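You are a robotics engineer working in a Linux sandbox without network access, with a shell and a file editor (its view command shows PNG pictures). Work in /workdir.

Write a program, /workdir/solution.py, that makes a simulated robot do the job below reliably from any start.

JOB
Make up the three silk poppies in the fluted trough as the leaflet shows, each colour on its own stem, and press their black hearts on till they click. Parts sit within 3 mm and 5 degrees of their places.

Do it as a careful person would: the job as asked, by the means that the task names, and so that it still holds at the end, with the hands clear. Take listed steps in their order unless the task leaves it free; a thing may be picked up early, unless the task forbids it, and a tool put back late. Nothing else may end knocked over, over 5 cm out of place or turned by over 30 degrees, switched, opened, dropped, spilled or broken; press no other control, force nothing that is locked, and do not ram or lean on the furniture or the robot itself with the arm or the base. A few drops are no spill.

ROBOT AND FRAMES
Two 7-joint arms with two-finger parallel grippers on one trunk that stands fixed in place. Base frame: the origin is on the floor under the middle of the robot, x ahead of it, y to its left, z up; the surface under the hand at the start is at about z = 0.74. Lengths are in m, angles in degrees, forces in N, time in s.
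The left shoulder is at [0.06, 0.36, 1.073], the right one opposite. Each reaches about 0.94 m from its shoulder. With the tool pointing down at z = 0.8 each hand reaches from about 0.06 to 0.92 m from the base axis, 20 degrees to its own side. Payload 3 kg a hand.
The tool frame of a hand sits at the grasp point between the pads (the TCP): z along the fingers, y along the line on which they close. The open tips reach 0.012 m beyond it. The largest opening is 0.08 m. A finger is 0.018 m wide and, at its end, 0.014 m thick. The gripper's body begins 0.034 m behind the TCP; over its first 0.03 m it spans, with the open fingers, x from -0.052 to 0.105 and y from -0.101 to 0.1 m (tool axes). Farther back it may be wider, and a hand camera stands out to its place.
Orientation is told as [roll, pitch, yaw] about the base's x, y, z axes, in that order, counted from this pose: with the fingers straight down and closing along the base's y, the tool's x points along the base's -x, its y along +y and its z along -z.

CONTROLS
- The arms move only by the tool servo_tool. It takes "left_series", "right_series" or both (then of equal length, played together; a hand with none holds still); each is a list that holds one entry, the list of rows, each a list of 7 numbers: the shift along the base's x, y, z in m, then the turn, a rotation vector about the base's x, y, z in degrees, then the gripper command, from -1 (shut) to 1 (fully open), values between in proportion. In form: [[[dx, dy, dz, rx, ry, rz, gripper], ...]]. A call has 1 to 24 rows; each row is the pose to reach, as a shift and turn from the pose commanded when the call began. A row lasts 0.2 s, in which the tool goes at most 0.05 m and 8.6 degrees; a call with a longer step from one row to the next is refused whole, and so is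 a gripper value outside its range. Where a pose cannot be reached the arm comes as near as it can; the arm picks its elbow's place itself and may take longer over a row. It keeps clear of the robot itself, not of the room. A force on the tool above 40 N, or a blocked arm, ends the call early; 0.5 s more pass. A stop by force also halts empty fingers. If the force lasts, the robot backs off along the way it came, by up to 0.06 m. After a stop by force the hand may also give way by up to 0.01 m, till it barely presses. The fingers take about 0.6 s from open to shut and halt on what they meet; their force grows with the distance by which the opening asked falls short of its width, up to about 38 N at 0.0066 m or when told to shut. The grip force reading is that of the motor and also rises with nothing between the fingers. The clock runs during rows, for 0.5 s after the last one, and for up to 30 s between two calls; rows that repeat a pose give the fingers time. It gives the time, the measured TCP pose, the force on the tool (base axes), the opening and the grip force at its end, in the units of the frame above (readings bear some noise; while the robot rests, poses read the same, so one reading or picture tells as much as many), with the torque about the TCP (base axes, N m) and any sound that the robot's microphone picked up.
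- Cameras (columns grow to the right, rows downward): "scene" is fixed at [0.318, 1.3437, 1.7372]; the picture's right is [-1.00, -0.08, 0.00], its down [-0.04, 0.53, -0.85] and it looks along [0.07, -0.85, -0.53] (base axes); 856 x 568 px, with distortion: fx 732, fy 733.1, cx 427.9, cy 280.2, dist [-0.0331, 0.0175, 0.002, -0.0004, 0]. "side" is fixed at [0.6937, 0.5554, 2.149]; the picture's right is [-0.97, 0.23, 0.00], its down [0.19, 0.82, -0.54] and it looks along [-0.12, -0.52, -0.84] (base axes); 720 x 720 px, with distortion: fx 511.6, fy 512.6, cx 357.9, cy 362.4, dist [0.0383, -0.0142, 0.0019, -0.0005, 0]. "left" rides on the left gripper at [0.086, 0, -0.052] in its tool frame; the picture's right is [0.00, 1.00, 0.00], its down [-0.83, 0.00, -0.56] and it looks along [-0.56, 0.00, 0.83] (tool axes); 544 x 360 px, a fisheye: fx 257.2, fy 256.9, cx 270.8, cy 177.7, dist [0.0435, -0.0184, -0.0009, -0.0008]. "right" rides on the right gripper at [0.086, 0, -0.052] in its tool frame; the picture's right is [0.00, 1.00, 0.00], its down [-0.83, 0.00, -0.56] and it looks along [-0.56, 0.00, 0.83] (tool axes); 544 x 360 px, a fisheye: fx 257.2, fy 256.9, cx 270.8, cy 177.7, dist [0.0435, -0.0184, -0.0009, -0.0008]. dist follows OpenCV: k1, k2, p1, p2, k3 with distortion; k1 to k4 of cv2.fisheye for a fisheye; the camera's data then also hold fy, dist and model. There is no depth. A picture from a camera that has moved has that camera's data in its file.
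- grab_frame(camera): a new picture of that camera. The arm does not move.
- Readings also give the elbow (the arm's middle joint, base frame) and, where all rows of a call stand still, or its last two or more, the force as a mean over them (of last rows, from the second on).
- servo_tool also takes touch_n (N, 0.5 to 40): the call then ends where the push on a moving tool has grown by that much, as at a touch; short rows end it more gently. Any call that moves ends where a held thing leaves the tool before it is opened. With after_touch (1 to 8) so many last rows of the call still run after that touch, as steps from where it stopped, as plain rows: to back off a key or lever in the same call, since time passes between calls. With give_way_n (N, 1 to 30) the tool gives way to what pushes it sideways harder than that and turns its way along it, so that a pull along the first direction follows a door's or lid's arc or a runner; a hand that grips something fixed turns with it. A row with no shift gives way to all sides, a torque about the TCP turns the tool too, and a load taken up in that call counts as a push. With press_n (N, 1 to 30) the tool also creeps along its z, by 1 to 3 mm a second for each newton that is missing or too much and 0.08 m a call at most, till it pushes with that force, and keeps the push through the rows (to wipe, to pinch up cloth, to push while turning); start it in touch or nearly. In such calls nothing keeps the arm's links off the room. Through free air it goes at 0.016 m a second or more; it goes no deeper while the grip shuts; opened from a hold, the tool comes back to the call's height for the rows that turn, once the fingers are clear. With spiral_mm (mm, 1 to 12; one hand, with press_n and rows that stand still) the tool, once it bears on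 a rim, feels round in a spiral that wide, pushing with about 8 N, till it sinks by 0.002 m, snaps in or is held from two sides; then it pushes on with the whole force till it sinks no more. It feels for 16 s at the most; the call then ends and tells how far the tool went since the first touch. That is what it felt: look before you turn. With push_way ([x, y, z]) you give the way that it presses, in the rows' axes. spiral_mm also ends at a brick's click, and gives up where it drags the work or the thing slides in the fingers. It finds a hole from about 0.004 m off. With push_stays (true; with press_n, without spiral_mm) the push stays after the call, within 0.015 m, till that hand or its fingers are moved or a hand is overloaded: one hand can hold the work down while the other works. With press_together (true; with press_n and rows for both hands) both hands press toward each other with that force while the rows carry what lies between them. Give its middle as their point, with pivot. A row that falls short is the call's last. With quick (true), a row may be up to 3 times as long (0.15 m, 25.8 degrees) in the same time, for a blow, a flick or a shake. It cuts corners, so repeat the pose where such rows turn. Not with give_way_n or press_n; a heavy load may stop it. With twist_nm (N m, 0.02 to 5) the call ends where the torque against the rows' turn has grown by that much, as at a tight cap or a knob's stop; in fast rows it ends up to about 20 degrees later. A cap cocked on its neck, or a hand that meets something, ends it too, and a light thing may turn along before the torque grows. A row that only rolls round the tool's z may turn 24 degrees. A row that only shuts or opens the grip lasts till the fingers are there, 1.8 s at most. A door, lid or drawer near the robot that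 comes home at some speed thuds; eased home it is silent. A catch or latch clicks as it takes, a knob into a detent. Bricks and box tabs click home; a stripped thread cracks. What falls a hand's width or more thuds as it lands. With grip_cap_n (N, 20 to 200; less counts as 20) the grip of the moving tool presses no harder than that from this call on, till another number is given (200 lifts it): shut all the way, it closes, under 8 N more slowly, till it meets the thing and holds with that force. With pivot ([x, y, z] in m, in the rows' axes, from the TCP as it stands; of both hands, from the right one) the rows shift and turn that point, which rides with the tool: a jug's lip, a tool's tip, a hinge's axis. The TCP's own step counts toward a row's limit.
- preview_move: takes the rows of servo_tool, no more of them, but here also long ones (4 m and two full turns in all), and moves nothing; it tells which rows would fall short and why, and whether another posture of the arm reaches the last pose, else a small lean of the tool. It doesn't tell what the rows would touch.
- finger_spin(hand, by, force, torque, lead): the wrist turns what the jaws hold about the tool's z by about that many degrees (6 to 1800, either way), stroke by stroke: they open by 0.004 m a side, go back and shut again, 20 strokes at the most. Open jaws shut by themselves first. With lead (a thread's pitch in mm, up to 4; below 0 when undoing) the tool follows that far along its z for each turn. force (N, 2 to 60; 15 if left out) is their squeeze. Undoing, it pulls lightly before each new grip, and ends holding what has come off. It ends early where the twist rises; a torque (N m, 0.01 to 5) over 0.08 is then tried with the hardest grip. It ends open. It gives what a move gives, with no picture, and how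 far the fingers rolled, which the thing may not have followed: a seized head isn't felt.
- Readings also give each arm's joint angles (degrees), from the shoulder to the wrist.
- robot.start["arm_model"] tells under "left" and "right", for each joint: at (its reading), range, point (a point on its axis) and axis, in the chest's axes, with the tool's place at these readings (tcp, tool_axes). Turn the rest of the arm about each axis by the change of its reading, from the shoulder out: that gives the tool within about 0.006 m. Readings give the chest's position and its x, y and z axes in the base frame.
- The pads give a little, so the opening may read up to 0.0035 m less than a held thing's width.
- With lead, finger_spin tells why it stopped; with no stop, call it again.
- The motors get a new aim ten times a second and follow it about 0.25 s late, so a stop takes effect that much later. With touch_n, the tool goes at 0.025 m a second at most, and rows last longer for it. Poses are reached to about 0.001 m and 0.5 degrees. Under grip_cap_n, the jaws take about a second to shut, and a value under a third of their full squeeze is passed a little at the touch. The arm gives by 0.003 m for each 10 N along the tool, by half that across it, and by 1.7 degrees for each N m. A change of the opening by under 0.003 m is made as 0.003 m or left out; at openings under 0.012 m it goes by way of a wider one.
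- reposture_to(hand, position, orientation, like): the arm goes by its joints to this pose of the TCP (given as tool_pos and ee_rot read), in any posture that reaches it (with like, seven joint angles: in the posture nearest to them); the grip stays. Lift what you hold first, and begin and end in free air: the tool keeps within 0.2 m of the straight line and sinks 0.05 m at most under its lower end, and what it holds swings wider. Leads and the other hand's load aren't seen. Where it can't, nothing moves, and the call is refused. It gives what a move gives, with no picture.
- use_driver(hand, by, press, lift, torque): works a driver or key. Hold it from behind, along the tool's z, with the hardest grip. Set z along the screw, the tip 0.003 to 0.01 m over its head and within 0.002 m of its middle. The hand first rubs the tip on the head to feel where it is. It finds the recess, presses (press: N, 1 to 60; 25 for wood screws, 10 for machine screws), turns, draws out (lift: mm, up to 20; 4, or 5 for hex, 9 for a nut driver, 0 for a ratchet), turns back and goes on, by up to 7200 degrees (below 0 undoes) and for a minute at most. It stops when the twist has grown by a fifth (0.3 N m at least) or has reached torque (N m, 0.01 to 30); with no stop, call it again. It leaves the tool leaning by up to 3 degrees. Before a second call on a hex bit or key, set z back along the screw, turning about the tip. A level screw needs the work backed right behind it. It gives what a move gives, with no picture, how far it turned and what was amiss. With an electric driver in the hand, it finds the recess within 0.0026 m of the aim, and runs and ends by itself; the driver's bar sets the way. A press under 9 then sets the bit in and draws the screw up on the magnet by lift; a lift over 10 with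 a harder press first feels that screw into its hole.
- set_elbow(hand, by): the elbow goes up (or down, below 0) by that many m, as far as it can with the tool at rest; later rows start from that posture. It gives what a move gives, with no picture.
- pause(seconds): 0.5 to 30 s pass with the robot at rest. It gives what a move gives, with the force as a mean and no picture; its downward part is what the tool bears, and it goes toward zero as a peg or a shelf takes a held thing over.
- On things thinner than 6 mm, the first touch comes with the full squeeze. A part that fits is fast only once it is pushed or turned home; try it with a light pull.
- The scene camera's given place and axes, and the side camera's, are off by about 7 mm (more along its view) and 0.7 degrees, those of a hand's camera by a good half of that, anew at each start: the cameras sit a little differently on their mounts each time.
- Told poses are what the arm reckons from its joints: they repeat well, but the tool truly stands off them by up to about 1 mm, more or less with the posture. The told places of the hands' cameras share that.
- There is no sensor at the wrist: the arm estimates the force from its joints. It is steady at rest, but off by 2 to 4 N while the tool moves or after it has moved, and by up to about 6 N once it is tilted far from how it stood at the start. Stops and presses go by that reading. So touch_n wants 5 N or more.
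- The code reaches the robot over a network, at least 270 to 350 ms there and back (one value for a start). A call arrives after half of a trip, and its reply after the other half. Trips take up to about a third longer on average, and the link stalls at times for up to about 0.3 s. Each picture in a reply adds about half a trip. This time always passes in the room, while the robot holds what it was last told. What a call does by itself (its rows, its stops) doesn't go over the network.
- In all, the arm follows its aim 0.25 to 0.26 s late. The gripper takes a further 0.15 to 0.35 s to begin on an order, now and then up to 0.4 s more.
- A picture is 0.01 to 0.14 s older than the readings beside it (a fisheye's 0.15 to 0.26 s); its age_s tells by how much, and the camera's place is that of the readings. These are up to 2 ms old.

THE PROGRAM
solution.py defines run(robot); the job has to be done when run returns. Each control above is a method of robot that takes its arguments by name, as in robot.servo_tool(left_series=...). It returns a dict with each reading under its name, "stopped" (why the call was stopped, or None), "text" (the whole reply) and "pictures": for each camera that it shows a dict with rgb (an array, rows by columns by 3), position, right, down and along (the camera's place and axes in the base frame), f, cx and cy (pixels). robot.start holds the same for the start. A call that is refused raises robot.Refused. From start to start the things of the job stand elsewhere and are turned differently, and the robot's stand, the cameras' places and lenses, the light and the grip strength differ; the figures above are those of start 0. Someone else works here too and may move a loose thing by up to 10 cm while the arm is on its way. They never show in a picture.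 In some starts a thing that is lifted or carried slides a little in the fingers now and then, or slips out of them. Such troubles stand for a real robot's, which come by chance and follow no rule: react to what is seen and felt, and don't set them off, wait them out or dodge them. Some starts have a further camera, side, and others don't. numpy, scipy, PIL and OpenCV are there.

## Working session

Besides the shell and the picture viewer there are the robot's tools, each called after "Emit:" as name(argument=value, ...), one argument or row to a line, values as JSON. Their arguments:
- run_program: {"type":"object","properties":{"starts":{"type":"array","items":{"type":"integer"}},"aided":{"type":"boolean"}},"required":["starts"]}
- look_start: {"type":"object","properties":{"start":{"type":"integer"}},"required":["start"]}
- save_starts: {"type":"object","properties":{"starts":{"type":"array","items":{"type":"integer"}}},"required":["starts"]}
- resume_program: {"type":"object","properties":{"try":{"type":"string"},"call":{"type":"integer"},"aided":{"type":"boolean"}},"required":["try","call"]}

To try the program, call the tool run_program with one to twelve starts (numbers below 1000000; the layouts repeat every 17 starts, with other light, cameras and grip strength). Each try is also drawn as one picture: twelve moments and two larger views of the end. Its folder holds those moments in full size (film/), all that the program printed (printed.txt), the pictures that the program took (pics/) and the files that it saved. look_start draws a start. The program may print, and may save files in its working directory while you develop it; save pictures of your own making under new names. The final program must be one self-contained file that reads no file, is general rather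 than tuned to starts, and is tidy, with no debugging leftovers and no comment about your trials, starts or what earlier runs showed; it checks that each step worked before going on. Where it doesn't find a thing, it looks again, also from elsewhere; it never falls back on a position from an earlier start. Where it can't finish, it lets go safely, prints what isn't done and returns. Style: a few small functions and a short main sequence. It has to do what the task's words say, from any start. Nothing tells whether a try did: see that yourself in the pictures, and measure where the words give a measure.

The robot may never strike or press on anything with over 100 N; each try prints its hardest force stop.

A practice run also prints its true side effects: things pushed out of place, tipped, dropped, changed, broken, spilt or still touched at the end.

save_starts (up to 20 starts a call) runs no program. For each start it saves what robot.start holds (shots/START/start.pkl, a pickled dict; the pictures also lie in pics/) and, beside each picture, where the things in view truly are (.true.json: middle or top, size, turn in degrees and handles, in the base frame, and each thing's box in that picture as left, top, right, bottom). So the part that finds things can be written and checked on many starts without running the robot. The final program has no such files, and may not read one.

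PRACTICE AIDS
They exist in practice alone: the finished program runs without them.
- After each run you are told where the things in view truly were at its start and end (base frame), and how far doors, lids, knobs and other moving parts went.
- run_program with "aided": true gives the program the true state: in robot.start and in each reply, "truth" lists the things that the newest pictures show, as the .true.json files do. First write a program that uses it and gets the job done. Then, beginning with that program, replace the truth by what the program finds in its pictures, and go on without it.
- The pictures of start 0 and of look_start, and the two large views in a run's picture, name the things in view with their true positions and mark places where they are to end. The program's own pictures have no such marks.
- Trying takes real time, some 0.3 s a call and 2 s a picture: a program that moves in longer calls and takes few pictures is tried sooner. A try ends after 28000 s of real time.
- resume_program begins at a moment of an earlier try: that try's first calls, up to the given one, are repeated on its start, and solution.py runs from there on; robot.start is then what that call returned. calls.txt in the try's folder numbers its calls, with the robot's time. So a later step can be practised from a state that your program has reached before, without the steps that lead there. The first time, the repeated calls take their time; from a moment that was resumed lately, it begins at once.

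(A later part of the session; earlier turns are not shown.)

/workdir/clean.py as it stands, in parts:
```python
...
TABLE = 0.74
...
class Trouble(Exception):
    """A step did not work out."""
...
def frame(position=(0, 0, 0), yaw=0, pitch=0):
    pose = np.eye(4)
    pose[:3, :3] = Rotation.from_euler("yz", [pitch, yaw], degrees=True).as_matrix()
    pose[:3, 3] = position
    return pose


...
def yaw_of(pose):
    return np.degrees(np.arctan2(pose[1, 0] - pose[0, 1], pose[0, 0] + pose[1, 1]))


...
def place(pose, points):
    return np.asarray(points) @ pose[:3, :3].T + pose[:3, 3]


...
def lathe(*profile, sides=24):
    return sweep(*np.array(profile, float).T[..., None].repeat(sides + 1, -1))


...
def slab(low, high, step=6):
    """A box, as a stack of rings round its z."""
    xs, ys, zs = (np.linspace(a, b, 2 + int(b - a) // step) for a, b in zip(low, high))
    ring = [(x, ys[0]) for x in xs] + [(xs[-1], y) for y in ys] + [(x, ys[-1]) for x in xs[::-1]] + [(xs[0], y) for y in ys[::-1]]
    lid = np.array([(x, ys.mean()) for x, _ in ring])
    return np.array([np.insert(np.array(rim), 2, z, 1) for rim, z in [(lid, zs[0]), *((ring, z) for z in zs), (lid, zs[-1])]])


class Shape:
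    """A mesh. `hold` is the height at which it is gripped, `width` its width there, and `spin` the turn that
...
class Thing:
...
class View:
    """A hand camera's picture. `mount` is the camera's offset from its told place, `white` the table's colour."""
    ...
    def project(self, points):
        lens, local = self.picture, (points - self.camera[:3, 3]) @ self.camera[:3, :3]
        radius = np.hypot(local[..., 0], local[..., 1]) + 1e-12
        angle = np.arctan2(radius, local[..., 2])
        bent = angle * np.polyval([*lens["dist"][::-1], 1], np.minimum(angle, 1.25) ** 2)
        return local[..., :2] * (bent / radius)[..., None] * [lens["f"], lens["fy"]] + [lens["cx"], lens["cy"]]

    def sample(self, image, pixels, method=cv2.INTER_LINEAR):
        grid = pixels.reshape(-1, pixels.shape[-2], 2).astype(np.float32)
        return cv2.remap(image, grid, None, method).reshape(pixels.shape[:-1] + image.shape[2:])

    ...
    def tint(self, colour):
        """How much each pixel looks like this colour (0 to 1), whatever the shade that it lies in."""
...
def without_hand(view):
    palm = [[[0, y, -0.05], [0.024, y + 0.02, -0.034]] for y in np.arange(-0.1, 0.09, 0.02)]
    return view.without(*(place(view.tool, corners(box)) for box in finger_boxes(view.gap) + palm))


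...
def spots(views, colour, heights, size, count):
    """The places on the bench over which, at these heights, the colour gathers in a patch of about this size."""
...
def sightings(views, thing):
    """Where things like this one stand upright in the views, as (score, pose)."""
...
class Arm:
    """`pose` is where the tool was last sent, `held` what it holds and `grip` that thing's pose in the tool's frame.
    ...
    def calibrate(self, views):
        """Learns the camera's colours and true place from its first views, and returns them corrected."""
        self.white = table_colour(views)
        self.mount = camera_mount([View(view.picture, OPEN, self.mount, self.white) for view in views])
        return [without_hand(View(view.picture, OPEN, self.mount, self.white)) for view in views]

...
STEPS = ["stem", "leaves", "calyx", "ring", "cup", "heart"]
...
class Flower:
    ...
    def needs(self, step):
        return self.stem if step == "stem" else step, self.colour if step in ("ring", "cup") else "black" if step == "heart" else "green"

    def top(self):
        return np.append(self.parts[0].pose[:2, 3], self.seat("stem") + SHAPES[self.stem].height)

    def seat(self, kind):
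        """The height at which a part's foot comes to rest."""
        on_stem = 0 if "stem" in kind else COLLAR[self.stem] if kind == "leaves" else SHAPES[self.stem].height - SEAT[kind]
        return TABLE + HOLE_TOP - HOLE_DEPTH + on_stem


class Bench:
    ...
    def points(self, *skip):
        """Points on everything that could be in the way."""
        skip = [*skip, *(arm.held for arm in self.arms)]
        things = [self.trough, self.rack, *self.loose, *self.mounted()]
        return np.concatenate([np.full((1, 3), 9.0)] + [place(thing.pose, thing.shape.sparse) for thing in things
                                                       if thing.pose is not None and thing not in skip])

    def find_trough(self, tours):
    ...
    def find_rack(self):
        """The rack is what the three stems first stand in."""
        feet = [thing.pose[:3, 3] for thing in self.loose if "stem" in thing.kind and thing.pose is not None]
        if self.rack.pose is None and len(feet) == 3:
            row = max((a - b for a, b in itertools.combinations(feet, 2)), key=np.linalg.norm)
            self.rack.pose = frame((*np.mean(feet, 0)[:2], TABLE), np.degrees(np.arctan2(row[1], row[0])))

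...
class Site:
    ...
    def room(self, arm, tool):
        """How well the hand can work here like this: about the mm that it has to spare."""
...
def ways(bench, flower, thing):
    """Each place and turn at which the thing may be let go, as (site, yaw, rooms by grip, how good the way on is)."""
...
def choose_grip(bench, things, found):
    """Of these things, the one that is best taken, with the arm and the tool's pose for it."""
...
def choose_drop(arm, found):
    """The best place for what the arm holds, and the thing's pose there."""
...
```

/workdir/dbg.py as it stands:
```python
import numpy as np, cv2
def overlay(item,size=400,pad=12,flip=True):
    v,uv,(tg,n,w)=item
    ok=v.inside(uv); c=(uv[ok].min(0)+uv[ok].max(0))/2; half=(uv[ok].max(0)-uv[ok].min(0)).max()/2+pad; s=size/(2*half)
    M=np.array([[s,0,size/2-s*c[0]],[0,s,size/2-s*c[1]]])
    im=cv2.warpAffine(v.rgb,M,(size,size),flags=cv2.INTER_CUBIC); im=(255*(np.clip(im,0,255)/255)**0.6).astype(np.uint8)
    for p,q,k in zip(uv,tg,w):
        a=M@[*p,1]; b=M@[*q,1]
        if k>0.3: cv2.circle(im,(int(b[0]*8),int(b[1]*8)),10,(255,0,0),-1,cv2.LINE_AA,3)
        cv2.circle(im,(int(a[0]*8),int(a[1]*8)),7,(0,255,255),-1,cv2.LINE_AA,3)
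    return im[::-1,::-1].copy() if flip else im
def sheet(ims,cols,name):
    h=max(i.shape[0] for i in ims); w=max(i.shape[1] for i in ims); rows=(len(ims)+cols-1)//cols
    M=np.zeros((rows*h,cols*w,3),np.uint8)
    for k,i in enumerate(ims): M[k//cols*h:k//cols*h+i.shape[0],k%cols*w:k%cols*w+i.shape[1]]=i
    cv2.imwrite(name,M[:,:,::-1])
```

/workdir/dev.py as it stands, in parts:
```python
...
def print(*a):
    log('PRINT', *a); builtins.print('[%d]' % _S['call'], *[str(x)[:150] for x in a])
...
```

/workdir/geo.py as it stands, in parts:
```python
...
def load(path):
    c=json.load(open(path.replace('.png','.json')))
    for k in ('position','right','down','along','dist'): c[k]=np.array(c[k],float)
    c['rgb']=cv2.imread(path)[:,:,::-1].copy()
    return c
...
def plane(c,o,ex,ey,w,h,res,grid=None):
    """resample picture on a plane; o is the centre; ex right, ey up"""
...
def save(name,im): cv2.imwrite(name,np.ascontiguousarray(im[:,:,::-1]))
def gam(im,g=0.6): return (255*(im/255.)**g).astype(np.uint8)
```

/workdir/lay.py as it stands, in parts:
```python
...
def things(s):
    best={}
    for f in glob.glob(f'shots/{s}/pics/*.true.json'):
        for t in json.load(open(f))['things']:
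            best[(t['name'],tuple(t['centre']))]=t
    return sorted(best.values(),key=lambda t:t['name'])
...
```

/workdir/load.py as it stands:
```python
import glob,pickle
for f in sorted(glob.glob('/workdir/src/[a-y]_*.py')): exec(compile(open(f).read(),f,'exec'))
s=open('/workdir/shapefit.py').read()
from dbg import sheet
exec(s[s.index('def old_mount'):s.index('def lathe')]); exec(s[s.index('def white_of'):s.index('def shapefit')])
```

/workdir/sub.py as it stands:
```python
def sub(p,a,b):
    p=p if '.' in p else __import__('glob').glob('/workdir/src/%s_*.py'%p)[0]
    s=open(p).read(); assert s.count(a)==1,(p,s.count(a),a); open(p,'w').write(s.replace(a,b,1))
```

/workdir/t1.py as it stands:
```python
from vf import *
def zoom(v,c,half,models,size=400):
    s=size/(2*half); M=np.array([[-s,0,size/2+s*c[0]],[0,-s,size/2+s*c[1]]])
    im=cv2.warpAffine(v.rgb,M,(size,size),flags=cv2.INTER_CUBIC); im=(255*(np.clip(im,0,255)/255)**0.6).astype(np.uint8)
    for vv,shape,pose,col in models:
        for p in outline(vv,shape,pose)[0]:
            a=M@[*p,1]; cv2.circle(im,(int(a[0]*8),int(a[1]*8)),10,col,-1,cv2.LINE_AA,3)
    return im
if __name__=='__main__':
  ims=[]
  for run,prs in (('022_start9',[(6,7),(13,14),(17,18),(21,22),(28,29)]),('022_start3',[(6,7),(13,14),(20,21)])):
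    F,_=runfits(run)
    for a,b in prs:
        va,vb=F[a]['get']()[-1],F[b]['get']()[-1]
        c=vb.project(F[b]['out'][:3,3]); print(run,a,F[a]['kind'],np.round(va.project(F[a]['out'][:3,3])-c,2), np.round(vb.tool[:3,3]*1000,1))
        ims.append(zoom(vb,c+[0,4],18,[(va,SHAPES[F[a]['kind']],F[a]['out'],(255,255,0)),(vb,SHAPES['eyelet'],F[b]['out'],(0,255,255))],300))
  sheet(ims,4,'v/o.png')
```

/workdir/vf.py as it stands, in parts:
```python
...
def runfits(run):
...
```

Emit:
resume_program(
  try="024_start9",
  call=275,
)

```text
start 9: the program ran to its end; ended at 508 s after 2 calls; force stops 1, the hardest at 40 N; side effects: none; picture: runs/027_start9/film.png
truly, at the start (base frame, m): fluted trough middle [0.713, -0.034, 0.767], turned -102.0 degrees; short stem middle [0.86, 0.198, 0.812], turned -90.0 degrees; leaf pair middle [0.791, 0.153, 0.748], turned -77.0 degrees; flower calyx middle [0.603, 0.04, 0.744], turned -98.0 degrees; wide petal ring middle [0.785, -0.326, 0.748], turned -73.0 degrees; small petal cup middle [0.595, -0.417, 0.751], turned -95.0 degrees; long stem middle [0.86, 0.299, 0.842], turned -90.0 degrees; leaf pair middle [0.748, 0.253, 0.748], turned -49.0 degrees; flower calyx middle [0.744, 0.139, 0.744], turned -63.0 degrees; wide petal ring middle [0.855, -0.457, 0.748], turned -43.0 degrees; small petal cup middle [0.599, -0.208, 0.751], turned -39.0 degrees; medium stem middle [0.86, 0.247, 0.827], turned -90.0 degrees; leaf pair middle [0.671, 0.389, 0.748], turned 2.0 degrees; flower calyx middle [0.671, 0.213, 0.744], turned -27.0 degrees; wide petal ring middle [0.773, -0.217, 0.748], turned -15.0 degrees; small petal cup middle [0.589, -0.337, 0.751], turned -32.0 degrees
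truly, at the end (base frame, m): fluted trough middle [0.713, -0.034, 0.767], turned -102.0 degrees; short stem middle [0.731, 0.049, 0.826], turned -126.0 degrees; leaf pair middle [0.731, 0.049, 0.83], turned -79.0 degrees; flower calyx middle [0.695, -0.117, 0.901], turned -138.0 degrees; wide petal ring middle [0.785, -0.326, 0.748], turned -73.0 degrees; small petal cup middle [0.595, -0.417, 0.751], turned -95.0 degrees; long stem middle [0.713, -0.034, 0.856], turned -122.0 degrees; leaf pair middle [0.713, -0.033, 0.854], turned -78.0 degrees; flower calyx middle [0.731, 0.049, 0.871], turned -1.0 degrees; wide petal ring middle [0.855, -0.457, 0.748], turned -43.0 degrees; small petal cup middle [0.599, -0.208, 0.751], turned -39.0 degrees; medium stem middle [0.695, -0.116, 0.841], turned 161.0 degrees; leaf pair middle [0.695, -0.116, 0.842], turned -76.0 degrees; flower calyx middle [0.713, -0.033, 0.931], turned -45.0 degrees; wide petal ring middle [0.773, -0.217, 0.748], turned -15.0 degrees; small petal cup middle [0.589, -0.337, 0.751], turned -32.0 degrees
time: 506.4
left_tool_pos: [0.5699, 0.3999, 1.0199]
left_ee_rot: [0.2, -12.1, -0.1]
left_ft_force: [1.4, 1.1, -0.7]
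left_moment: [-0.24, 0.0, -0.12]
left_finger_gap: 0.08
left_grip_force: 0.0
left_joint angles: [-20.0, -7.8, 15.4, 139.2, 4.8, 36.4, -8.1]
left_elbow: [0.1011, 0.3521, 1.397]
right_tool_pos: [0.8071, -0.2145, 0.8012]
right_ee_rot: [-0.1, -14.9, 95.0]
right_ft_force: [1.3, 1.2, 1.7]
right_moment: [-0.17, 0.3, 0.21]
right_finger_gap: 0.0719
right_grip_force: 0.0
right_joint angles: [2.3, 59.0, 8.9, 68.2, 9.2, 52.9, -93.7]
right_elbow: [0.3718, -0.335, 1.1661]
right joints allow a turn about the tool's z of: [230.0, -130.0]
chest position: [-0.0, 0.0001, 1.073]
chest axes: [[1.0, 0.0, 0.0001], [0.0, 1.0, -0.0001], [-0.0001, 0.0001, 1.0]]
stops so far: 1, the hardest at 40 N
stopped in row 8 (right hand): the force on the tool passed its limit at 40 N (the readings are from after the stop); the commanded pose is now the measured one
```

```bash
cd /workdir && python3 - <<'E'
import cv2,glob,numpy as np
ps=sorted(glob.glob('/workdir/runs/027_start9/pics/*.png'),key=lambda p:int(p.split('/')[-1].split('_')[0]))[-2:]
print(ps)
a=cv2.imread(ps[0]); b=cv2.imread(ps[1])[::-1,::-1]
a=cv2.resize(a[0:400,50:550],None,fx=1.5,fy=1.5); b=cv2.resize(b,None,fx=600/360,fy=600/360)
cv2.imwrite('/workdir/v/o.png',(255*(np.hstack([a,b])/255)**0.7).astype(np.uint8))
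E
```

```text
['/workdir/runs/027_start9/pics/318_scene.png', '/workdir/runs/027_start9/pics/319_right.png']
```

View /workdir/v/o.png

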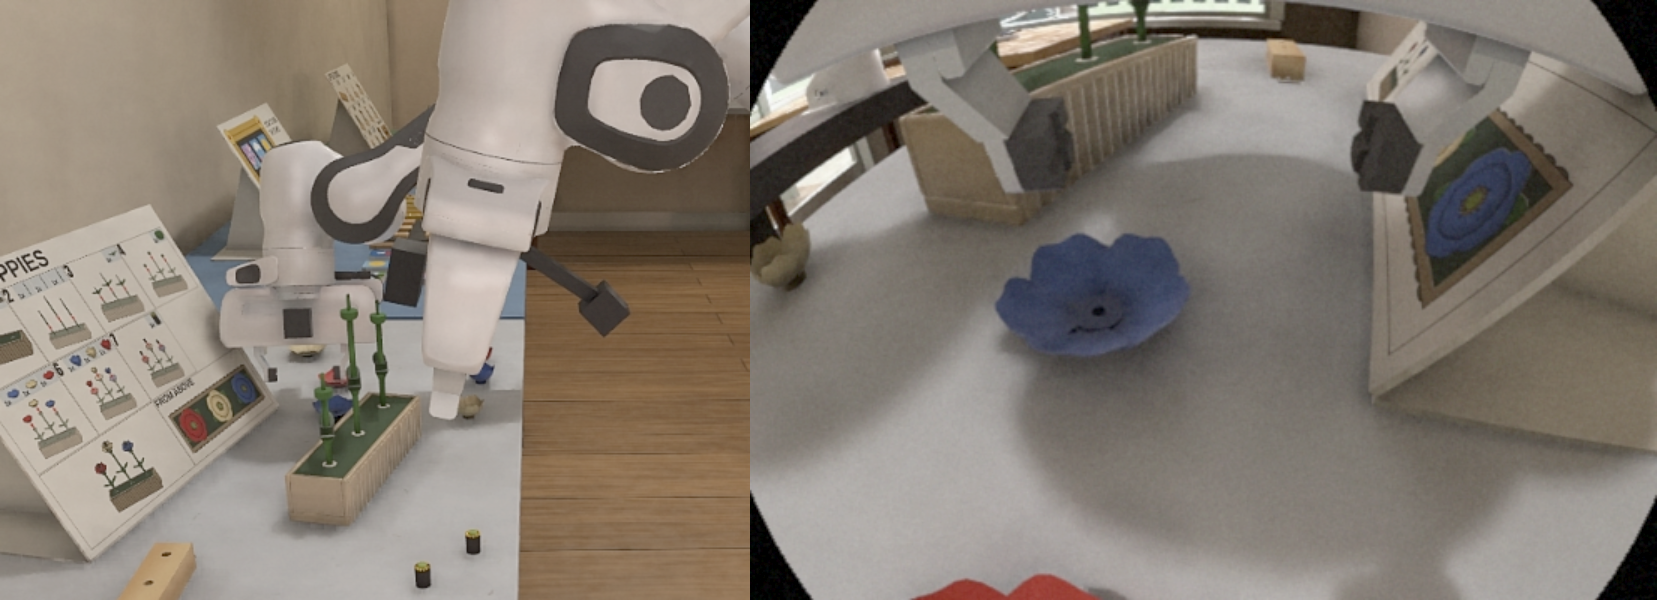

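```bash
cd /workdir; ls shots | tr '\n' ' '; cat geo.py | head -50; cat lay.py; ls shots/1 shots/1/pics
```

```text
0 1 10 11 12 13 14 15 16 2 3 4 5 6 7 8 9 import numpy as np, cv2, json, pickle
def load(path):
    c=json.load(open(path.replace('.png','.json')))
    for k in ('position','right','down','along','dist'): c[k]=np.array(c[k],float)
    c['rgb']=cv2.imread(path)[:,:,::-1].copy()
    return c
def Rm(c): return np.array([c['right'],c['down'],c['along']],float)
def K(c): return np.array([[c['f'],0,c['cx']],[0,c['fy'],c['cy']],[0,0,1.]])
def rays(c,uv):
    uv=np.asarray(uv,float).reshape(-1,1,2)
    if c['model']=='fisheye': n=cv2.fisheye.undistortPoints(uv,K(c),np.array(c['dist'],float))
    else: n=cv2.undistortPoints(uv,K(c),np.array(c['dist'],float))
    d=np.c_[n.reshape(-1,2),np.ones(len(n))]@Rm(c)
    return d/np.linalg.norm(d,axis=1)[:,None]
def onz(c,uv,z):
    d=rays(c,uv); return c['position']+d*((z-c['position'][2])/d[:,2])[:,None]
def proj(c,P):
    P=np.asarray(P,float); q=(P-c['position'])@Rm(c).T
    k=c['dist']
    if c['model']=='fisheye':
        r=np.hypot(q[...,0],q[...,1])+1e-12; t=np.arctan2(r,q[...,2]); t2=t*t
        s=t*(1+t2*(k[0]+t2*(k[1]+t2*(k[2]+t2*k[3]))))/r
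        return np.stack([c['cx']+c['f']*s*q[...,0],c['cy']+c['fy']*s*q[...,1]],-1)
    x=q[...,0]/q[...,2]; y=q[...,1]/q[...,2]; r2=x*x+y*y; s=1+r2*(k[0]+r2*(k[1]+r2*k[4]))
    xd=x*s+2*k[2]*x*y+k[3]*(r2+2*x*x); yd=y*s+k[2]*(r2+2*y*y)+2*k[3]*x*y
    return np.stack([c['cx']+c['f']*xd,c['cy']+c['fy']*yd],-1)
def tri(obs):
    A=np.zeros((3,3)); b=np.zeros(3)
    for c,uv in obs:
        d=rays(c,uv)[0]; M=np.eye(3)-np.outer(d,d); A+=M; b+=M@c['position']
    return np.linalg.solve(A,b)
def plane(c,o,ex,ey,w,h,res,grid=None):
    """resample picture on a plane; o is the centre; ex right, ey up"""
    u,v=np.meshgrid((np.arange(w)-(w-1)/2)*res,-(np.arange(h)-(h-1)/2)*res)
    m=proj(c,np.array(o,float)+u[...,None]*np.array(ex,float)+v[...,None]*np.array(ey,float)).astype(np.float32)
    im=cv2.remap(c['rgb'],m[...,0],m[...,1],cv2.INTER_CUBIC)
    if grid:
        g=grid/res
        for k in range(-60,61):
            x=int(round((w-1)/2+k*g)); y=int(round((h-1)/2+k*g)); L=12 if k==0 else 6
            if 0<=x<w: im[:L,x]=(255,0,0); im[-L:,x]=(255,0,0)
            if 0<=y<h: im[y,:L]=(255,0,0); im[y,-L:]=(255,0,0)
    return im
def save(name,im): cv2.imwrite(name,np.ascontiguousarray(im[:,:,::-1]))
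def gam(im,g=0.6): return (255*(im/255.)**g).astype(np.uint8)
import json,glob,pickle,sys
import numpy as np
def things(s):
    best={}
    for f in glob.glob(f'shots/{s}/pics/*.true.json'):
        for t in json.load(open(f))['things']:
            best[(t['name'],tuple(t['centre']))]=t
    return sorted(best.values(),key=lambda t:t['name'])
if __name__=='__main__':
  for s in range(17):
    st=pickle.load(open(f'shots/{s}/start.pkl','rb'))
    print('---',s,st['left_tool_pos'],st['right_tool_pos'],st['left_ee_rot'],st['chest position'],list(st['pictures']), np.round(st['pictures']['scene']['position'],2), st['pictures']['left']['rgb'].shape, st['pictures']['left']['f'])
    d={}
    for t in things(s):
        d.setdefault(t['name'],[]).append('(%.3f %.3f y%d%s)'%(t['centre'][0],t['centre'][1],t['yaw'],' t%d'%t['tilt'] if t['tilt'] else ''))
    print('; '.join(k+': '+''.join(v) for k,v in d.items()), set(t['foot_top_z'][0] for t in things(s)))
shots/1:
pics
start.pkl

shots/1/pics:
000_left.json
000_left.png
000_left.true.json
000_right.json
000_right.png
000_right.true.json
000_scene.json
000_scene.png
000_scene.true.json
000_side.json
000_side.png
000_side.true.json
```

```bash
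cd /workdir && python3 - <<'E'
from geo import *
ims=[]
for s in range(17):
    c=load(f'shots/{s}/pics/000_scene.png')
    im=gam(plane(c,(0.9,0,0.74),(0,-1,0),(1,0,0),360,180,0.0025),0.8).copy()
    for x in (0.8,0.9,1.0): cv2.line(im,(0,int(90-(x-0.9)/0.0025)),(360,int(90-(x-0.9)/0.0025)),(255,0,0),1)
    for y in (-0.2,0,0.2): cv2.line(im,(int(180-y/0.0025),0),(int(180-y/0.0025),180),(255,0,0),1)
    cv2.putText(im,str(s),(5,170),0,0.6,(255,255,0),2); ims.append(im)
ims+= [ims[0]*0]*3
save('v/o.png',np.vstack([np.hstack(ims[i:i+4]) for i in range(0,20,4)]))
E
```

```text
(no output)
```

View /workdir/v/o.png

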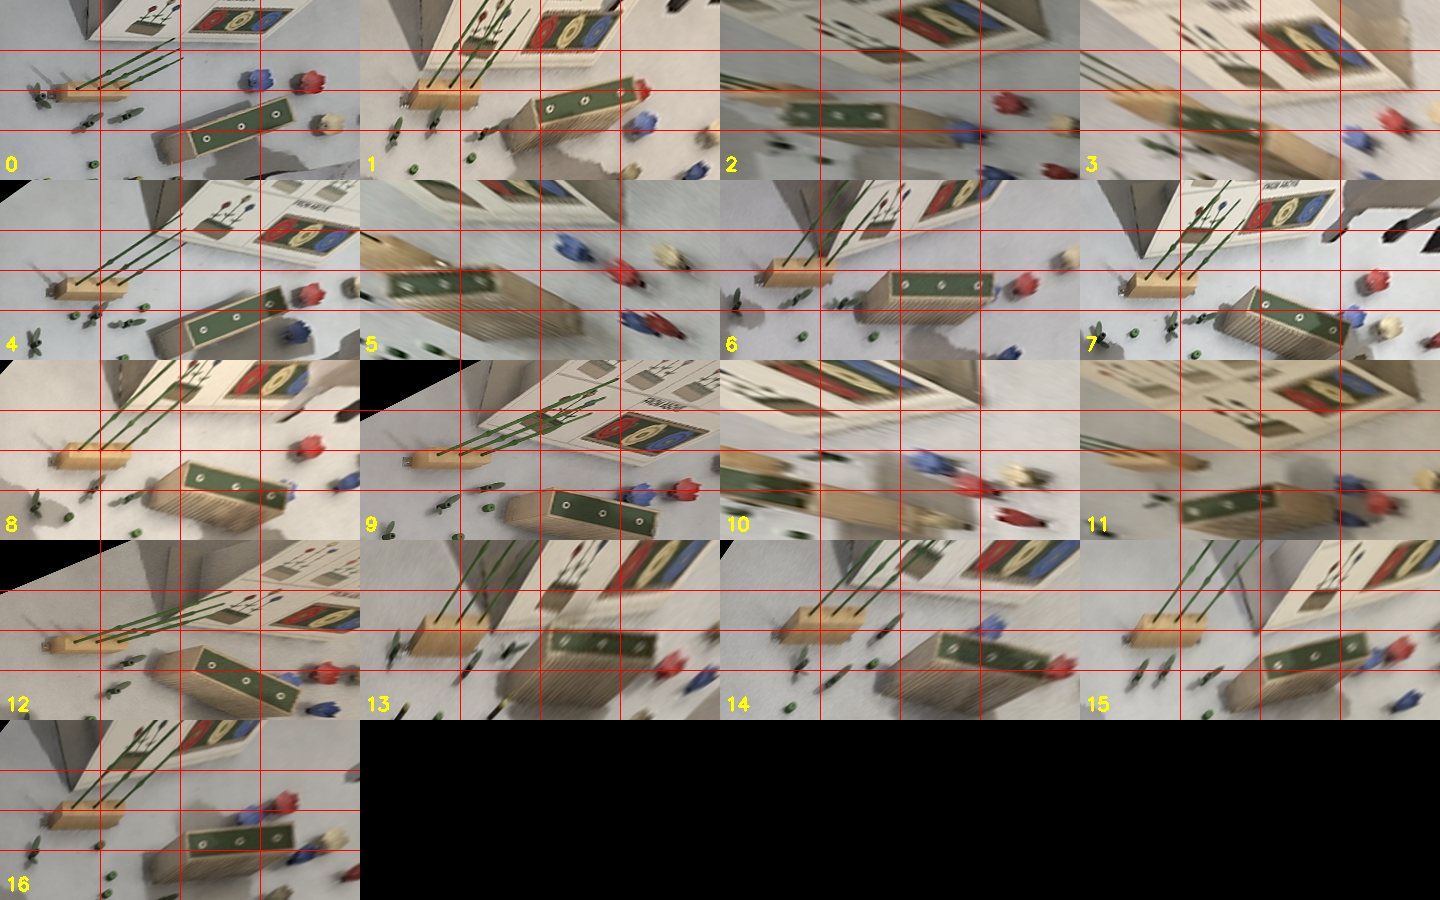

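```bash
cd /workdir && python3 - <<'E'
from vf import *
F,name=runfits('024_start9')
cs=sorted(name)[:6]; print(cs,[name[c].split('/')[-1] for c in cs])
ims=[(255*(cv2.imread(name[c])[::-1,::-1]/255)**0.8).astype(np.uint8) for c in cs]
cv2.imwrite('v/o.png',np.vstack([np.hstack(ims[:3][::-1]),np.hstack(ims[3:])]))
E
```

```text
[3, 5, 7, 9, 11, 13] ['003_left.png', '006_left.png', '008_left.png', '011_right.png', '014_right.png', '016_right.png']
```

View /workdir/v/o.png

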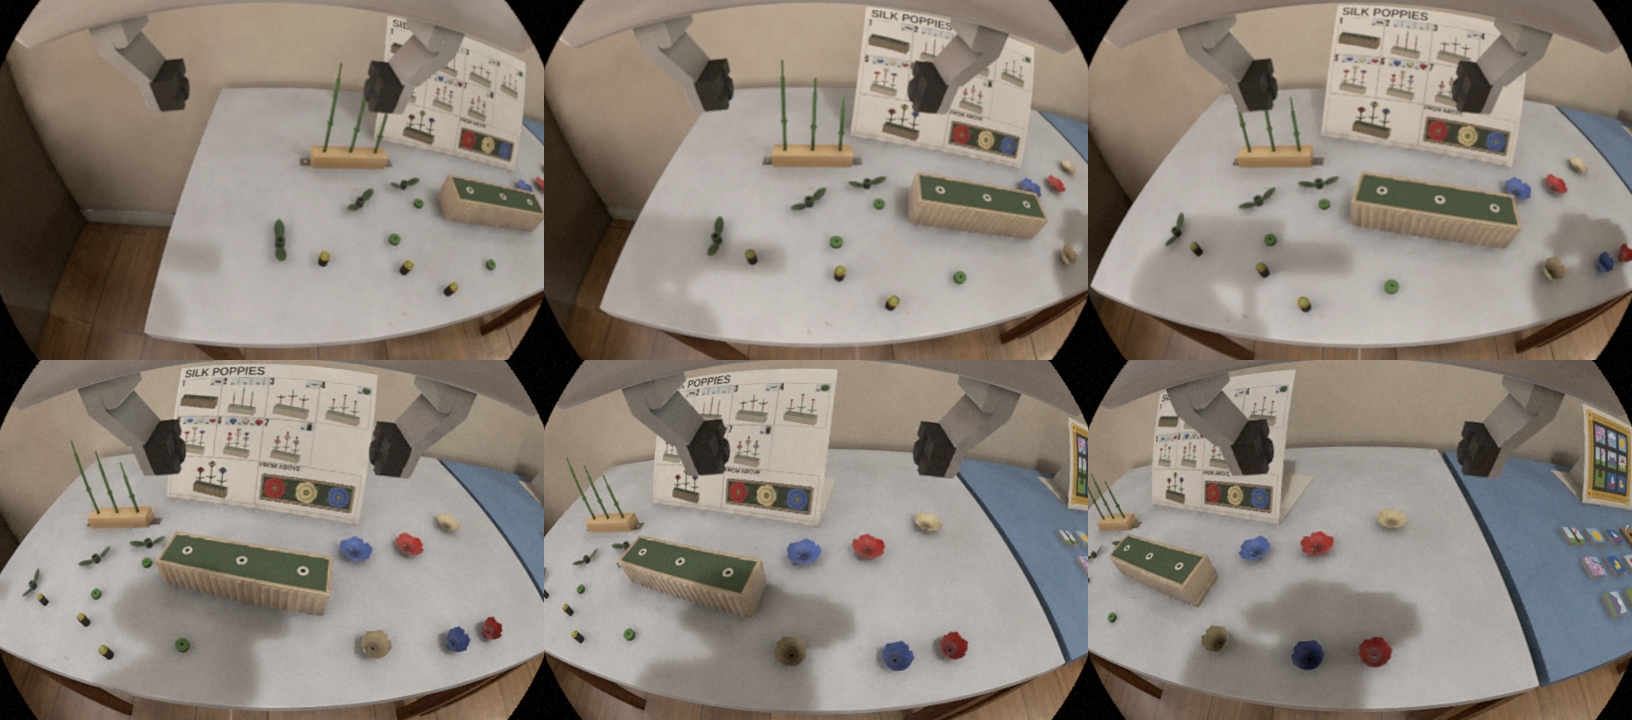

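```bash
cd /workdir && cat > sv.py <<'E'
from vf import *
import json
def survey_views(run, first=0):
    F,name=runfits(run); cs=sorted(name)[first:first+6]; tours=[]
    for side,cc in (('left',cs[:3]),('right',cs[3:])):
        a=Arm.__new__(Arm); a.mount=np.eye(4); a.white=None
        vs=[without_hand(View(dict(json.load(open(name[c].replace('.png','.json'))),rgb=cv2.imread(name[c])[:,:,::-1].copy()),0.08,np.eye(4),None)) for c in cc]
        tours.append(a.calibrate(vs))
    return tours
def triang(obs):
    from scipy.optimize import least_squares
    r=least_squares(lambda p:np.concatenate([v.project(p[None])[0]-uv for v,uv in obs]),[0.9,0,0.8]); return r.x,np.abs(r.fun).max()
E
python3 - <<'E'
from sv import *
T=survey_views('024_start9'); V={3:T[0][0],5:T[0][1],9:T[1][0],11:T[1][1]}; off={3:(1088,0),5:(544,0),9:(0,360),11:(544,360)}
pts=dict(bl={3:(1322,135),9:(167,496),11:(653,502),5:(850,136)},br={3:(1512,165),9:(360,522),11:(819,526),5:(1020,167)},tl={3:(1338,6),9:(182,364),5:(866,7)},tr={9:(376,376),11:(836,370),5:(1032,37)},
 red={3:(1436,129),9:(274,488),11:(738,492),5:(961,133)},blue={3:(1497,141),9:(339,497),11:(797,499),5:(1007,145)})
R={}
for k,o in pts.items():
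    R[k],e=triang([(V[c],np.array([543-(u-off[c][0]),359-(v-off[c][1])])) for c,(u,v) in o.items()]); print(k,R[k].round(3),round(e,1))
d=R['br']-R['bl']; yaw=np.degrees(np.arctan2(d[1],d[0]))+90; P=frame((R['bl']+R['br'])/2*[1,1,0]+[0,0,0.74],yaw); print(yaw)
for k in R: print(k,place(np.linalg.inv(P),R[k]).round(3))
E
python3 - <<'E'
import pickle
e=pickle.load(open('/workdir/runs/019_start102/e.pkl','rb')); print(e.keys(), type(e['left']), len(e['left']), e['left'][0].keys() if isinstance(e['left'][0],dict) else type(e['left'][0]))
E
cat t2.py | head -30
```

```text
bl [0.948 0.167 0.741] 0.6
br [ 0.852 -0.245  0.742] 1.5
tl [1.101 0.133 1.004] 3.4
tr [ 1.014 -0.278  1.005] 7.1
red [ 0.916 -0.078  0.78 ] 1.2
blue [ 0.885 -0.203  0.78 ] 1.4
-13.06272157491253
bl [0.    0.212 0.001]
br [ 0.    -0.212  0.002]
tl [0.157 0.213 0.264]
tr [ 0.165 -0.207  0.265]
red [ 0.024 -0.034  0.04 ]
blue [ 0.022 -0.163  0.04 ]
dict_keys(['left', 'right', 'mleft', 'tourleft', 'parts', 'mright', 'tourright', 'T']) <class 'list'> 2 dict_keys(['position', 'right', 'down', 'along', 'f', 'cx', 'cy', 'fy', 'dist', 'model', 'age_s', 'rgb'])
from t1 import *
def sh(v,P):
    s=np.log((cv2.GaussianBlur(v.rgb,(0,0),.9)+4)/(v.white+4)).astype(np.float32); q=v.sample(s,v.project(P)[None])[0]
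    return np.round(np.median(np.c_[q[:,0]-q[:,1],q[:,2]-q[:,1],q.mean(1)],0),2).tolist()
a=np.linspace(0,6.28,16); circ=np.c_[np.cos(a),np.sin(a),0*a]
for run in ('023_start3','023_start9','023_start1'):
    F,name=runfits(run); seen=0
    for f in F:
        if f['kind'] in('tip for cup','tip for heart') and len(f['views'])==2 and (f['share']>.4 or f['call']==450):
            v=f['get']()[0]; top=f['out'][:3,3]; side=v.camera[:3,0]
            ax=top-np.outer(np.linspace(.002,.007,6),UP)
            print(run[4:],f['call'],f['kind'],round(top[2],2),'tip',sh(v,ax),'beside',sh(v,np.r_[ax+side*.004,ax-side*.004]))
        if f['kind']=='heart' and f['who']=='locate' and f['share']>.7 and not seen:
            seen=1; v=f['get']()[0]; print(' beads',sh(v,place(f['out'],circ*.0065+UP*.0205)),'dome',sh(v,place(f['out'],circ*.002+UP*.0228)))
```

```bash
cd /workdir; cat simplan.py; python3 - <<'E'
from sv import *
import geo
T=survey_views('024_start9'); v=T[1][0]
P=frame((0.9,-0.039,0.74),-13.06); up=np.array([0.16,0,0.264]); up/=np.linalg.norm(up)
ys,ss=np.meshgrid(np.linspace(0.03,-0.23,780),np.linspace(0.11,-0.01,360))
pts=place(P,ys[...,None]*[0,1,0]+ss[...,None]*up)
ims=[]
for v in (T[1][0],T[0][0]):
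    px=v.project(pts); im=v.sample(v.rgb,px,cv2.INTER_CUBIC).clip(0,255).astype(np.uint8)
    t=np.dstack([v.sample(v.tint(c),px) for c in ('red','green','blue')])
    ims.append(np.hstack([im,(t*255).astype(np.uint8)]))
geo.save('v/o.png',np.vstack(ims))
e=pickle.load(open('/workdir/runs/019_start102/e.pkl','rb')); print(len(e['tourleft']),[np.round(p['position'],2) for p in e['tourleft']+e['left']])
E
```

```text
from load import *
import time,sys
from lay import things
NAMES={'leaves':'leaf pair','calyx':'flower calyx','ring':'wide petal ring','cup':'small petal cup'}
def sim(s):
    class R: start=pickle.load(open(f'shots/{s}/start.pkl','rb'))
    b=Bench(R); T=things(s); t=[t for t in T if 'trough' in t['name']][0]; b.trough.pose=frame((*t['centre'][:2],TABLE),t['yaw'])
    rng=np.random.default_rng(s); T=[T[i] for i in rng.permutation(len(T))]
    for th in b.loose:
        if th.kind=='heart': continue
        t=[t for t in T if t['name']==NAMES.get(th.kind,th.kind)][0]; T.remove(t); th.pose=frame((*t['centre'][:2],t['foot_top_z'][0]),t['yaw'])
    b.find_rack(); out=''; t0=time.time()
    for step in STEPS[:-1]:
        out+=' | '+step
        for f in b.flowers:
            for leg in range(3):
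                c=[t for t in b.loose if (t.kind,t.colour)==f.needs(step)] if leg==0 else [th]
                try:
                    goal,found=ways(b,f,c[0]); site,arm,tool=choose_grip(b,c,found); th=site.thing
                    arm.held=th; arm.grip=np.linalg.inv(tool)@th.pose; to,pose=choose_drop(arm,found); t2=pose@np.linalg.inv(arm.grip); arm.held=None
                except Trouble as e: out+=' !!'+str(e)[:22]; th=c[0]; arm.held=None; to=goal; pose=goal.pose
                else: out+=('>' if leg else ' ')+'%s%d(%.0f,%.0f:%.0f,%.0f)'%(arm.side[0],round(tilt_of(tool)),heading_of(tool),heading_of(t2),site.room(arm,tool),to.room(arm,t2))
                th.pose=pose
                if to is goal: break
            b.loose.remove(th)
            if step!='stem': th.pose=frame(f.seat(th.kind),yaw_of(pose))
            f.parts.append(th)
    print(s,round(time.time()-t0),out,flush=True)
for s in sys.argv[1:]: sim(int(s))
5 [array([0.62, 0.05, 0.92]), array([ 0.63, -0.03,  0.89]), array([0.62, 0.05, 0.83]), array([0.68, 0.1 , 0.89]), array([0.64, 0.04, 0.87]), array([0.51, 0.36, 1.05]), array([0.51, 0.14, 1.05])]
```

View /workdir/v/o.png

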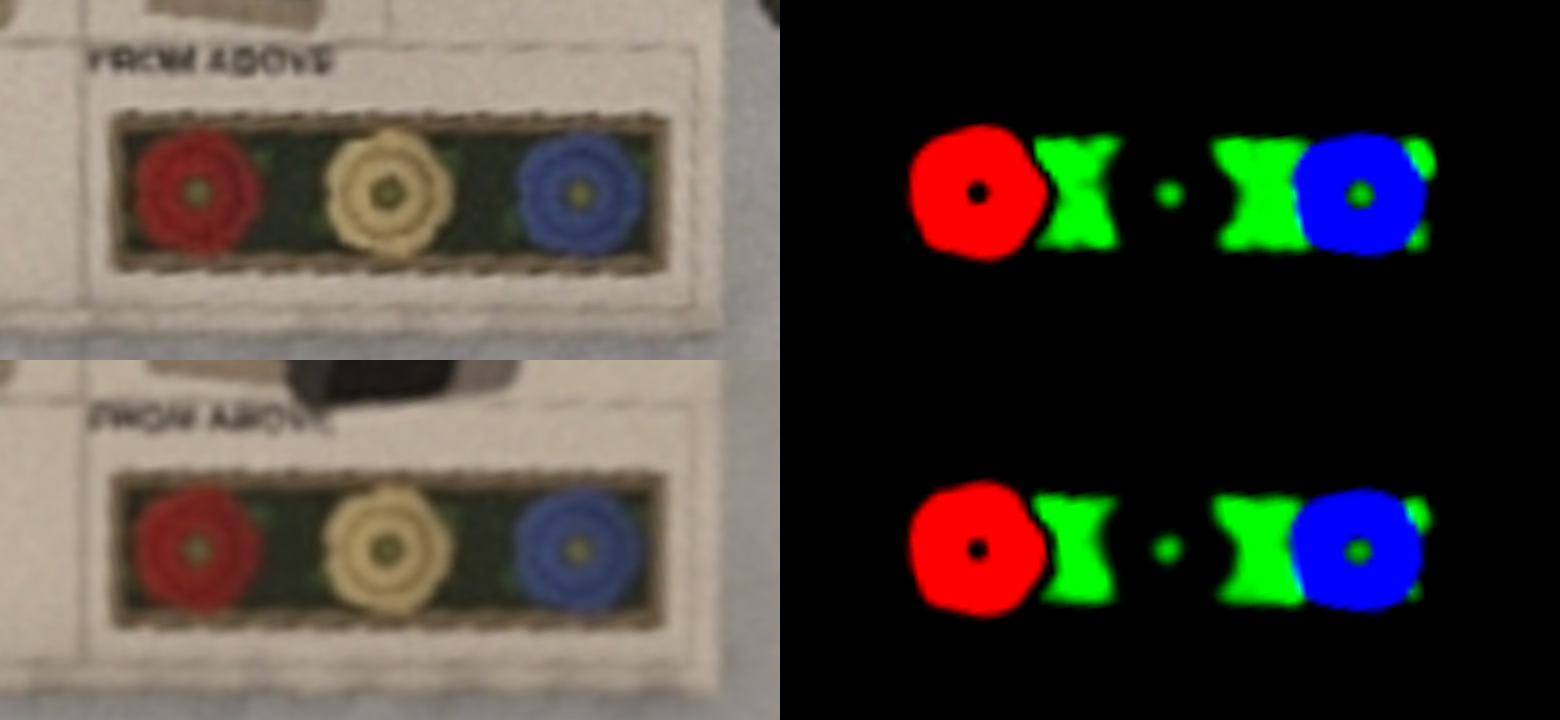

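```bash
cd /workdir && python3 - <<'E'
from sub import sub
sub('b','''    "pads": Shape(''','''    "leaflet": Shape(place(frame(pitch=31), slab((0, -214, 0), (1, 214, 310), step=9))),
    "disc": Shape(place(frame((0, 0, 40), pitch=-59), lathe((0, 0), (21, 0))), hold=40, width=42),
    "pads": Shape(''')
sub('d','np.arange(0.54, 0.95, 0.002), np.arange(-0.56, 0.52, 0.002)','np.arange(0.54, 1.13, 0.002), np.arange(-0.56, 0.54, 0.002)')
sub('d','spots(views, thing.colour, [shape.height / 2], shape.width, 14)','spots(views, thing.colour, [shape.middle[2]], shape.width, 14)')
sub('b','''        self.height = self.points[:, 2].max()
''','''        self.height, self.middle = self.points[:, 2].max(), (self.points.min(0) + self.points.max(0)) / 2
''')
sub('f','''        self.trough, self.rack = Thing("trough", "cream"), Thing("rack", "cream")''','''        self.trough, self.rack, self.leaflet = Thing("trough", "cream"), Thing("rack", "cream"), Thing("leaflet", "white")''')
sub('f','things = [self.trough, self.rack, *self.loose','things = [self.trough, self.rack, self.leaflet, *self.loose')
sub('f','''    def find_loose(self, tours):''','''    def find_leaflet(self, views):
        """The leaflet is told by the red and the blue poppy that are printed side by side near its lower edge."""
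        best = 0.8
        reds, blues = (list(sightings(views, Thing("disc", colour))) for colour in ("red", "blue"))
        for (red_score, red), (blue_score, blue) in itertools.product(reds, blues):
            across = (red - blue)[:2, 3]
            score = red_score + blue_score - 50 * abs(np.linalg.norm(across) - 0.127)
            if score > best and across[1] > 0.09:
                best, yaw = score, np.degrees(np.arctan2(-across[0], across[1]))
                self.leaflet.pose = frame((*red[:2, 3], TABLE), yaw) @ frame((-0.024, 0.036, 0))
        if self.leaflet.pose is None:
            raise Trouble("the leaflet is not to be seen")

    def behind_leaflet(self, point):
        back, across, _ = place(np.linalg.inv(self.leaflet.pose), point)
        return back > 0 and abs(across) < 0.23

    def find_loose(self, tours):''')
sub('f','''            seen = [sighting for views in tours for sighting in sightings(views, alike[0])]
''','''            seen = [(score, pose) for views in tours for score, pose in sightings(views, alike[0]) if not self.behind_leaflet(pose[:3, 3])]
''')
sub('f','''    bench.find_trough(tours)
''','''    bench.find_leaflet(tours[0] + tours[1])
    bench.find_trough(tours)
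''')
E
cat >> sv.py <<'E'
def old_views(run):
    e=pickle.load(open(f'/workdir/runs/{run}/e.pkl','rb')); tours=[]
    for side in ('left','right'):
        a=Arm.__new__(Arm); a.mount=np.eye(4); a.white=None
        tours.append(a.calibrate([without_hand(View(p,0.08,np.eye(4),None)) for p in e[side]]))
    return tours
def bench0(s=0):
    class R: start=pickle.load(open(f'/workdir/shots/{s%17}/start.pkl','rb'))
    return Bench(R)
E
python3 - <<'E'
from sv import *
import time
L={}
for run in ['024_start%d'%s for s in (1,3,6,7,9,12)]+[d.split('/')[-1] for d in sorted(glob.glob('runs/019_*'))]:
    T=survey_views(run) if run[2]=='4' else old_views(run); b=bench0(); t=time.time(); s=int(run.split('start')[1])
    try: b.find_leaflet(T[0]+T[1])
    except Trouble: print(run,'none'); continue
    L[s%17]=b.leaflet.pose
    print(run,s%17,b.leaflet.pose[:2,3].round(3),round(yaw_of(b.leaflet.pose),1),[[round(x[0],2) for x in sightings(T[0]+T[1],Thing('disc',c))][:4] for c in('red','blue')],round(time.time()-t,1))
pickle.dump(L,open('leaflets.pkl','wb'))
E
```

```text
024_start1 1 [0.947 0.082] 2.0 [[np.float64(0.9), np.float64(0.45), np.float64(0.42), np.float64(0.08)], [np.float64(0.83), np.float64(0.36), np.float64(0.39), np.float64(-0.0)]] 0.9
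024_start3 3 [ 0.9   -0.133] 7.3 [[np.float64(1.0), np.float64(0.41), np.float64(0.25), np.float64(0.1)], [np.float64(0.99), np.float64(0.43), np.float64(0.44), np.float64(0.04)]] 0.8
024_start6 6 [ 0.964 -0.029] 16.1 [[np.float64(0.97), np.float64(0.44), np.float64(0.41), np.float64(0.09)], [np.float64(0.98), np.float64(0.44), np.float64(0.39), np.float64(0.02)]] 0.7
024_start7 7 [0.971 0.077] 7.7 [[np.float64(0.98), np.float64(0.32), np.float64(0.39), np.float64(0.09)], [np.float64(0.99), np.float64(0.91), np.float64(0.41), np.float64(0.5)]] 0.8
024_start9 9 [ 0.897 -0.038] -13.3 [[np.float64(1.0), np.float64(0.48), np.float64(0.38), np.float64(0.09)], [np.float64(0.99), np.float64(0.45), np.float64(0.41), np.float64(0.06)]] 0.9
024_start12 12 [ 0.894 -0.161] -6.5 [[np.float64(1.0), np.float64(0.46), np.float64(0.3), np.float64(0.1)], [np.float64(0.98), np.float64(0.48), np.float64(0.41), np.float64(-0.01)]] 0.9
019_start102 0 [0.99  0.041] -1.3 [[np.float64(0.97), np.float64(0.32), np.float64(0.41)], [np.float64(0.7), np.float64(0.37), np.float64(0.97), np.float64(0.25)]] 0.7
019_start103 1 [0.944 0.081] 1.5 [[np.float64(0.99), np.float64(0.49), np.float64(0.3), np.float64(0.07)], [np.float64(0.95), np.float64(0.27), np.float64(0.36), np.float64(0.12)]] 0.6
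019_start104 2 [ 0.958 -0.182] 14.2 [[np.float64(0.97), np.float64(0.35), np.float64(0.43), np.float64(0.07)], [np.float64(0.86), np.float64(0.37), np.float64(0.45), np.float64(0.19)]] 0.6
019_start105 3 [ 0.905 -0.133] 7.6 [[np.float64(0.81), np.float64(0.5), np.float64(0.47), np.float64(0.04)], [np.float64(0.97), np.float64(0.46), np.float64(0.33), np.float64(0.07)]] 0.6
019_start106 4 [ 0.967 -0.127] -9.8 [[np.float64(0.99), np.float64(0.34), np.float64(0.41), np.float64(0.05)], [np.float64(0.39), np.float64(0.99), np.float64(0.35), np.float64(0.08)]] 0.6
019_start107 5 [ 0.953 -0.066] -1.6 [[np.float64(0.72), np.float64(0.33), np.float64(0.38), np.float64(0.07)], [np.float64(0.41), np.float64(1.0), np.float64(0.32)]] 0.6
019_start108 6 [ 0.964 -0.025] 17.4 [[np.float64(0.78), np.float64(0.44), np.float64(0.38), np.float64(0.05)], [np.float64(0.98), np.float64(0.07), np.float64(0.39), np.float64(0.38)]] 0.6
019_start109 7 [0.976 0.074] 8.5 [[np.float64(0.99), np.float64(0.32), np.float64(0.32), np.float64(0.05)], [np.float64(0.99), np.float64(0.36), np.float64(0.4), np.float64(-0.0)]] 0.6
019_start110 8 [ 0.99  -0.043] -1.9 [[np.float64(0.97), np.float64(0.41), np.float64(0.34), np.float64(0.0)], [np.float64(0.97), np.float64(0.32), np.float64(0.34), np.float64(0.02)]] 0.5
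019_start112 10 [ 0.968 -0.103] 10.0 [[np.float64(0.93), np.float64(0.32), np.float64(0.32), np.float64(0.07)], [np.float64(0.99), np.float64(0.33), np.float64(0.29), np.float64(0.05)]] 0.6
019_start114 12 [ 0.894 -0.163] -7.2 [[np.float64(0.97), np.float64(0.46), np.float64(0.46), np.float64(0.03)], [np.float64(0.91), np.float64(0.44), np.float64(0.35), np.float64(0.18)]] 0.6
019_start116 14 [ 0.949 -0.043] -5.0 [[np.float64(0.89), np.float64(0.4), np.float64(0.33), np.float64(0.04)], [np.float64(0.94), np.float64(0.41), np.float64(0.32), np.float64(0.1)]] 0.6
```

```bash
cd /workdir; python3 - <<'E'
from load import *
L=pickle.load(open('leaflets.pkl','rb'))
for s,(x,y,w) in {11:(0.965,-0.19,16),13:(0.94,-0.085,10),15:(0.945,-0.2,14),16:(0.997,0.06,13)}.items(): L[s]=frame((x,y,TABLE),w)
pickle.dump(L,open('leaflets.pkl','wb'))
E
cat > simplan.py <<'E'
from load import *
import time,sys
from lay import things
NAMES={'leaves':'leaf pair','calyx':'flower calyx','ring':'wide petal ring','cup':'small petal cup'}
def true_bench(s):
    class R: start=pickle.load(open(f'shots/{s}/start.pkl','rb'))
    b=Bench(R); T=things(s); t=[t for t in T if 'trough' in t['name']][0]; b.trough.pose=frame((*t['centre'][:2],TABLE),t['yaw'])
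    b.leaflet.pose=pickle.load(open('leaflets.pkl','rb'))[s]
    rng=np.random.default_rng(s); T=[T[i] for i in rng.permutation(len(T))]
    for th in b.loose:
        if th.kind=='heart': continue
        t=[t for t in T if t['name']==NAMES.get(th.kind,th.kind)][0]; T.remove(t); th.pose=frame((*t['centre'][:2],t['foot_top_z'][0]),t['yaw'])
    b.find_rack(); return b
def sim(s,b=None):
    b=b or true_bench(s); out=''; t0=time.time()
    for step in STEPS[:-1]:
        out+=' | '+step[:2]
        for f in b.flowers:
            for leg in range(3):
                c=[t for t in b.loose if (t.kind,t.colour)==f.needs(step)] if leg==0 else [th]
                try:
                    goal,found=ways(b,f,c[0]); site,arm,tool=choose_grip(b,c,found); th=site.thing
                    arm.held=th; arm.grip=np.linalg.inv(tool)@th.pose; to,pose=choose_drop(arm,found); t2=pose@np.linalg.inv(arm.grip); arm.held=None
                except Trouble as e: th=c[0]; out+=' !!(%.2f,%.2f)'%tuple(th.pose[:2,3]); b.arms[0].held=b.arms[1].held=None; to=goal; pose=goal.pose
                else: out+=('>' if leg else ' ')+'%s%.0f,%.0f'%(arm.side[0],site.room(arm,tool),to.room(arm,t2))
                th.pose=pose
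                if to is goal: break
            b.loose.remove(th)
            if step!='stem': th.pose=frame((*f.top()[:2],f.seat(th.kind)),yaw_of(pose))
            f.parts.append(th)
    print(s,round(time.time()-t0),out,flush=True)
if __name__=='__main__':
    for s in sys.argv[1:]: sim(int(s))
E
export OMP_NUM_THREADS=1; (python3 simplan.py 0 1 2 3 4 5 6 7 8 > o1.txt &  python3 simplan.py 9 10 11 12 13 14 15 16 > o2.txt; wait); cat o1.txt o2.txt
```

```text
Still running in the background as job /tmp/bash_jobs.1000/6b7a033de2fb (pid 5115).
```

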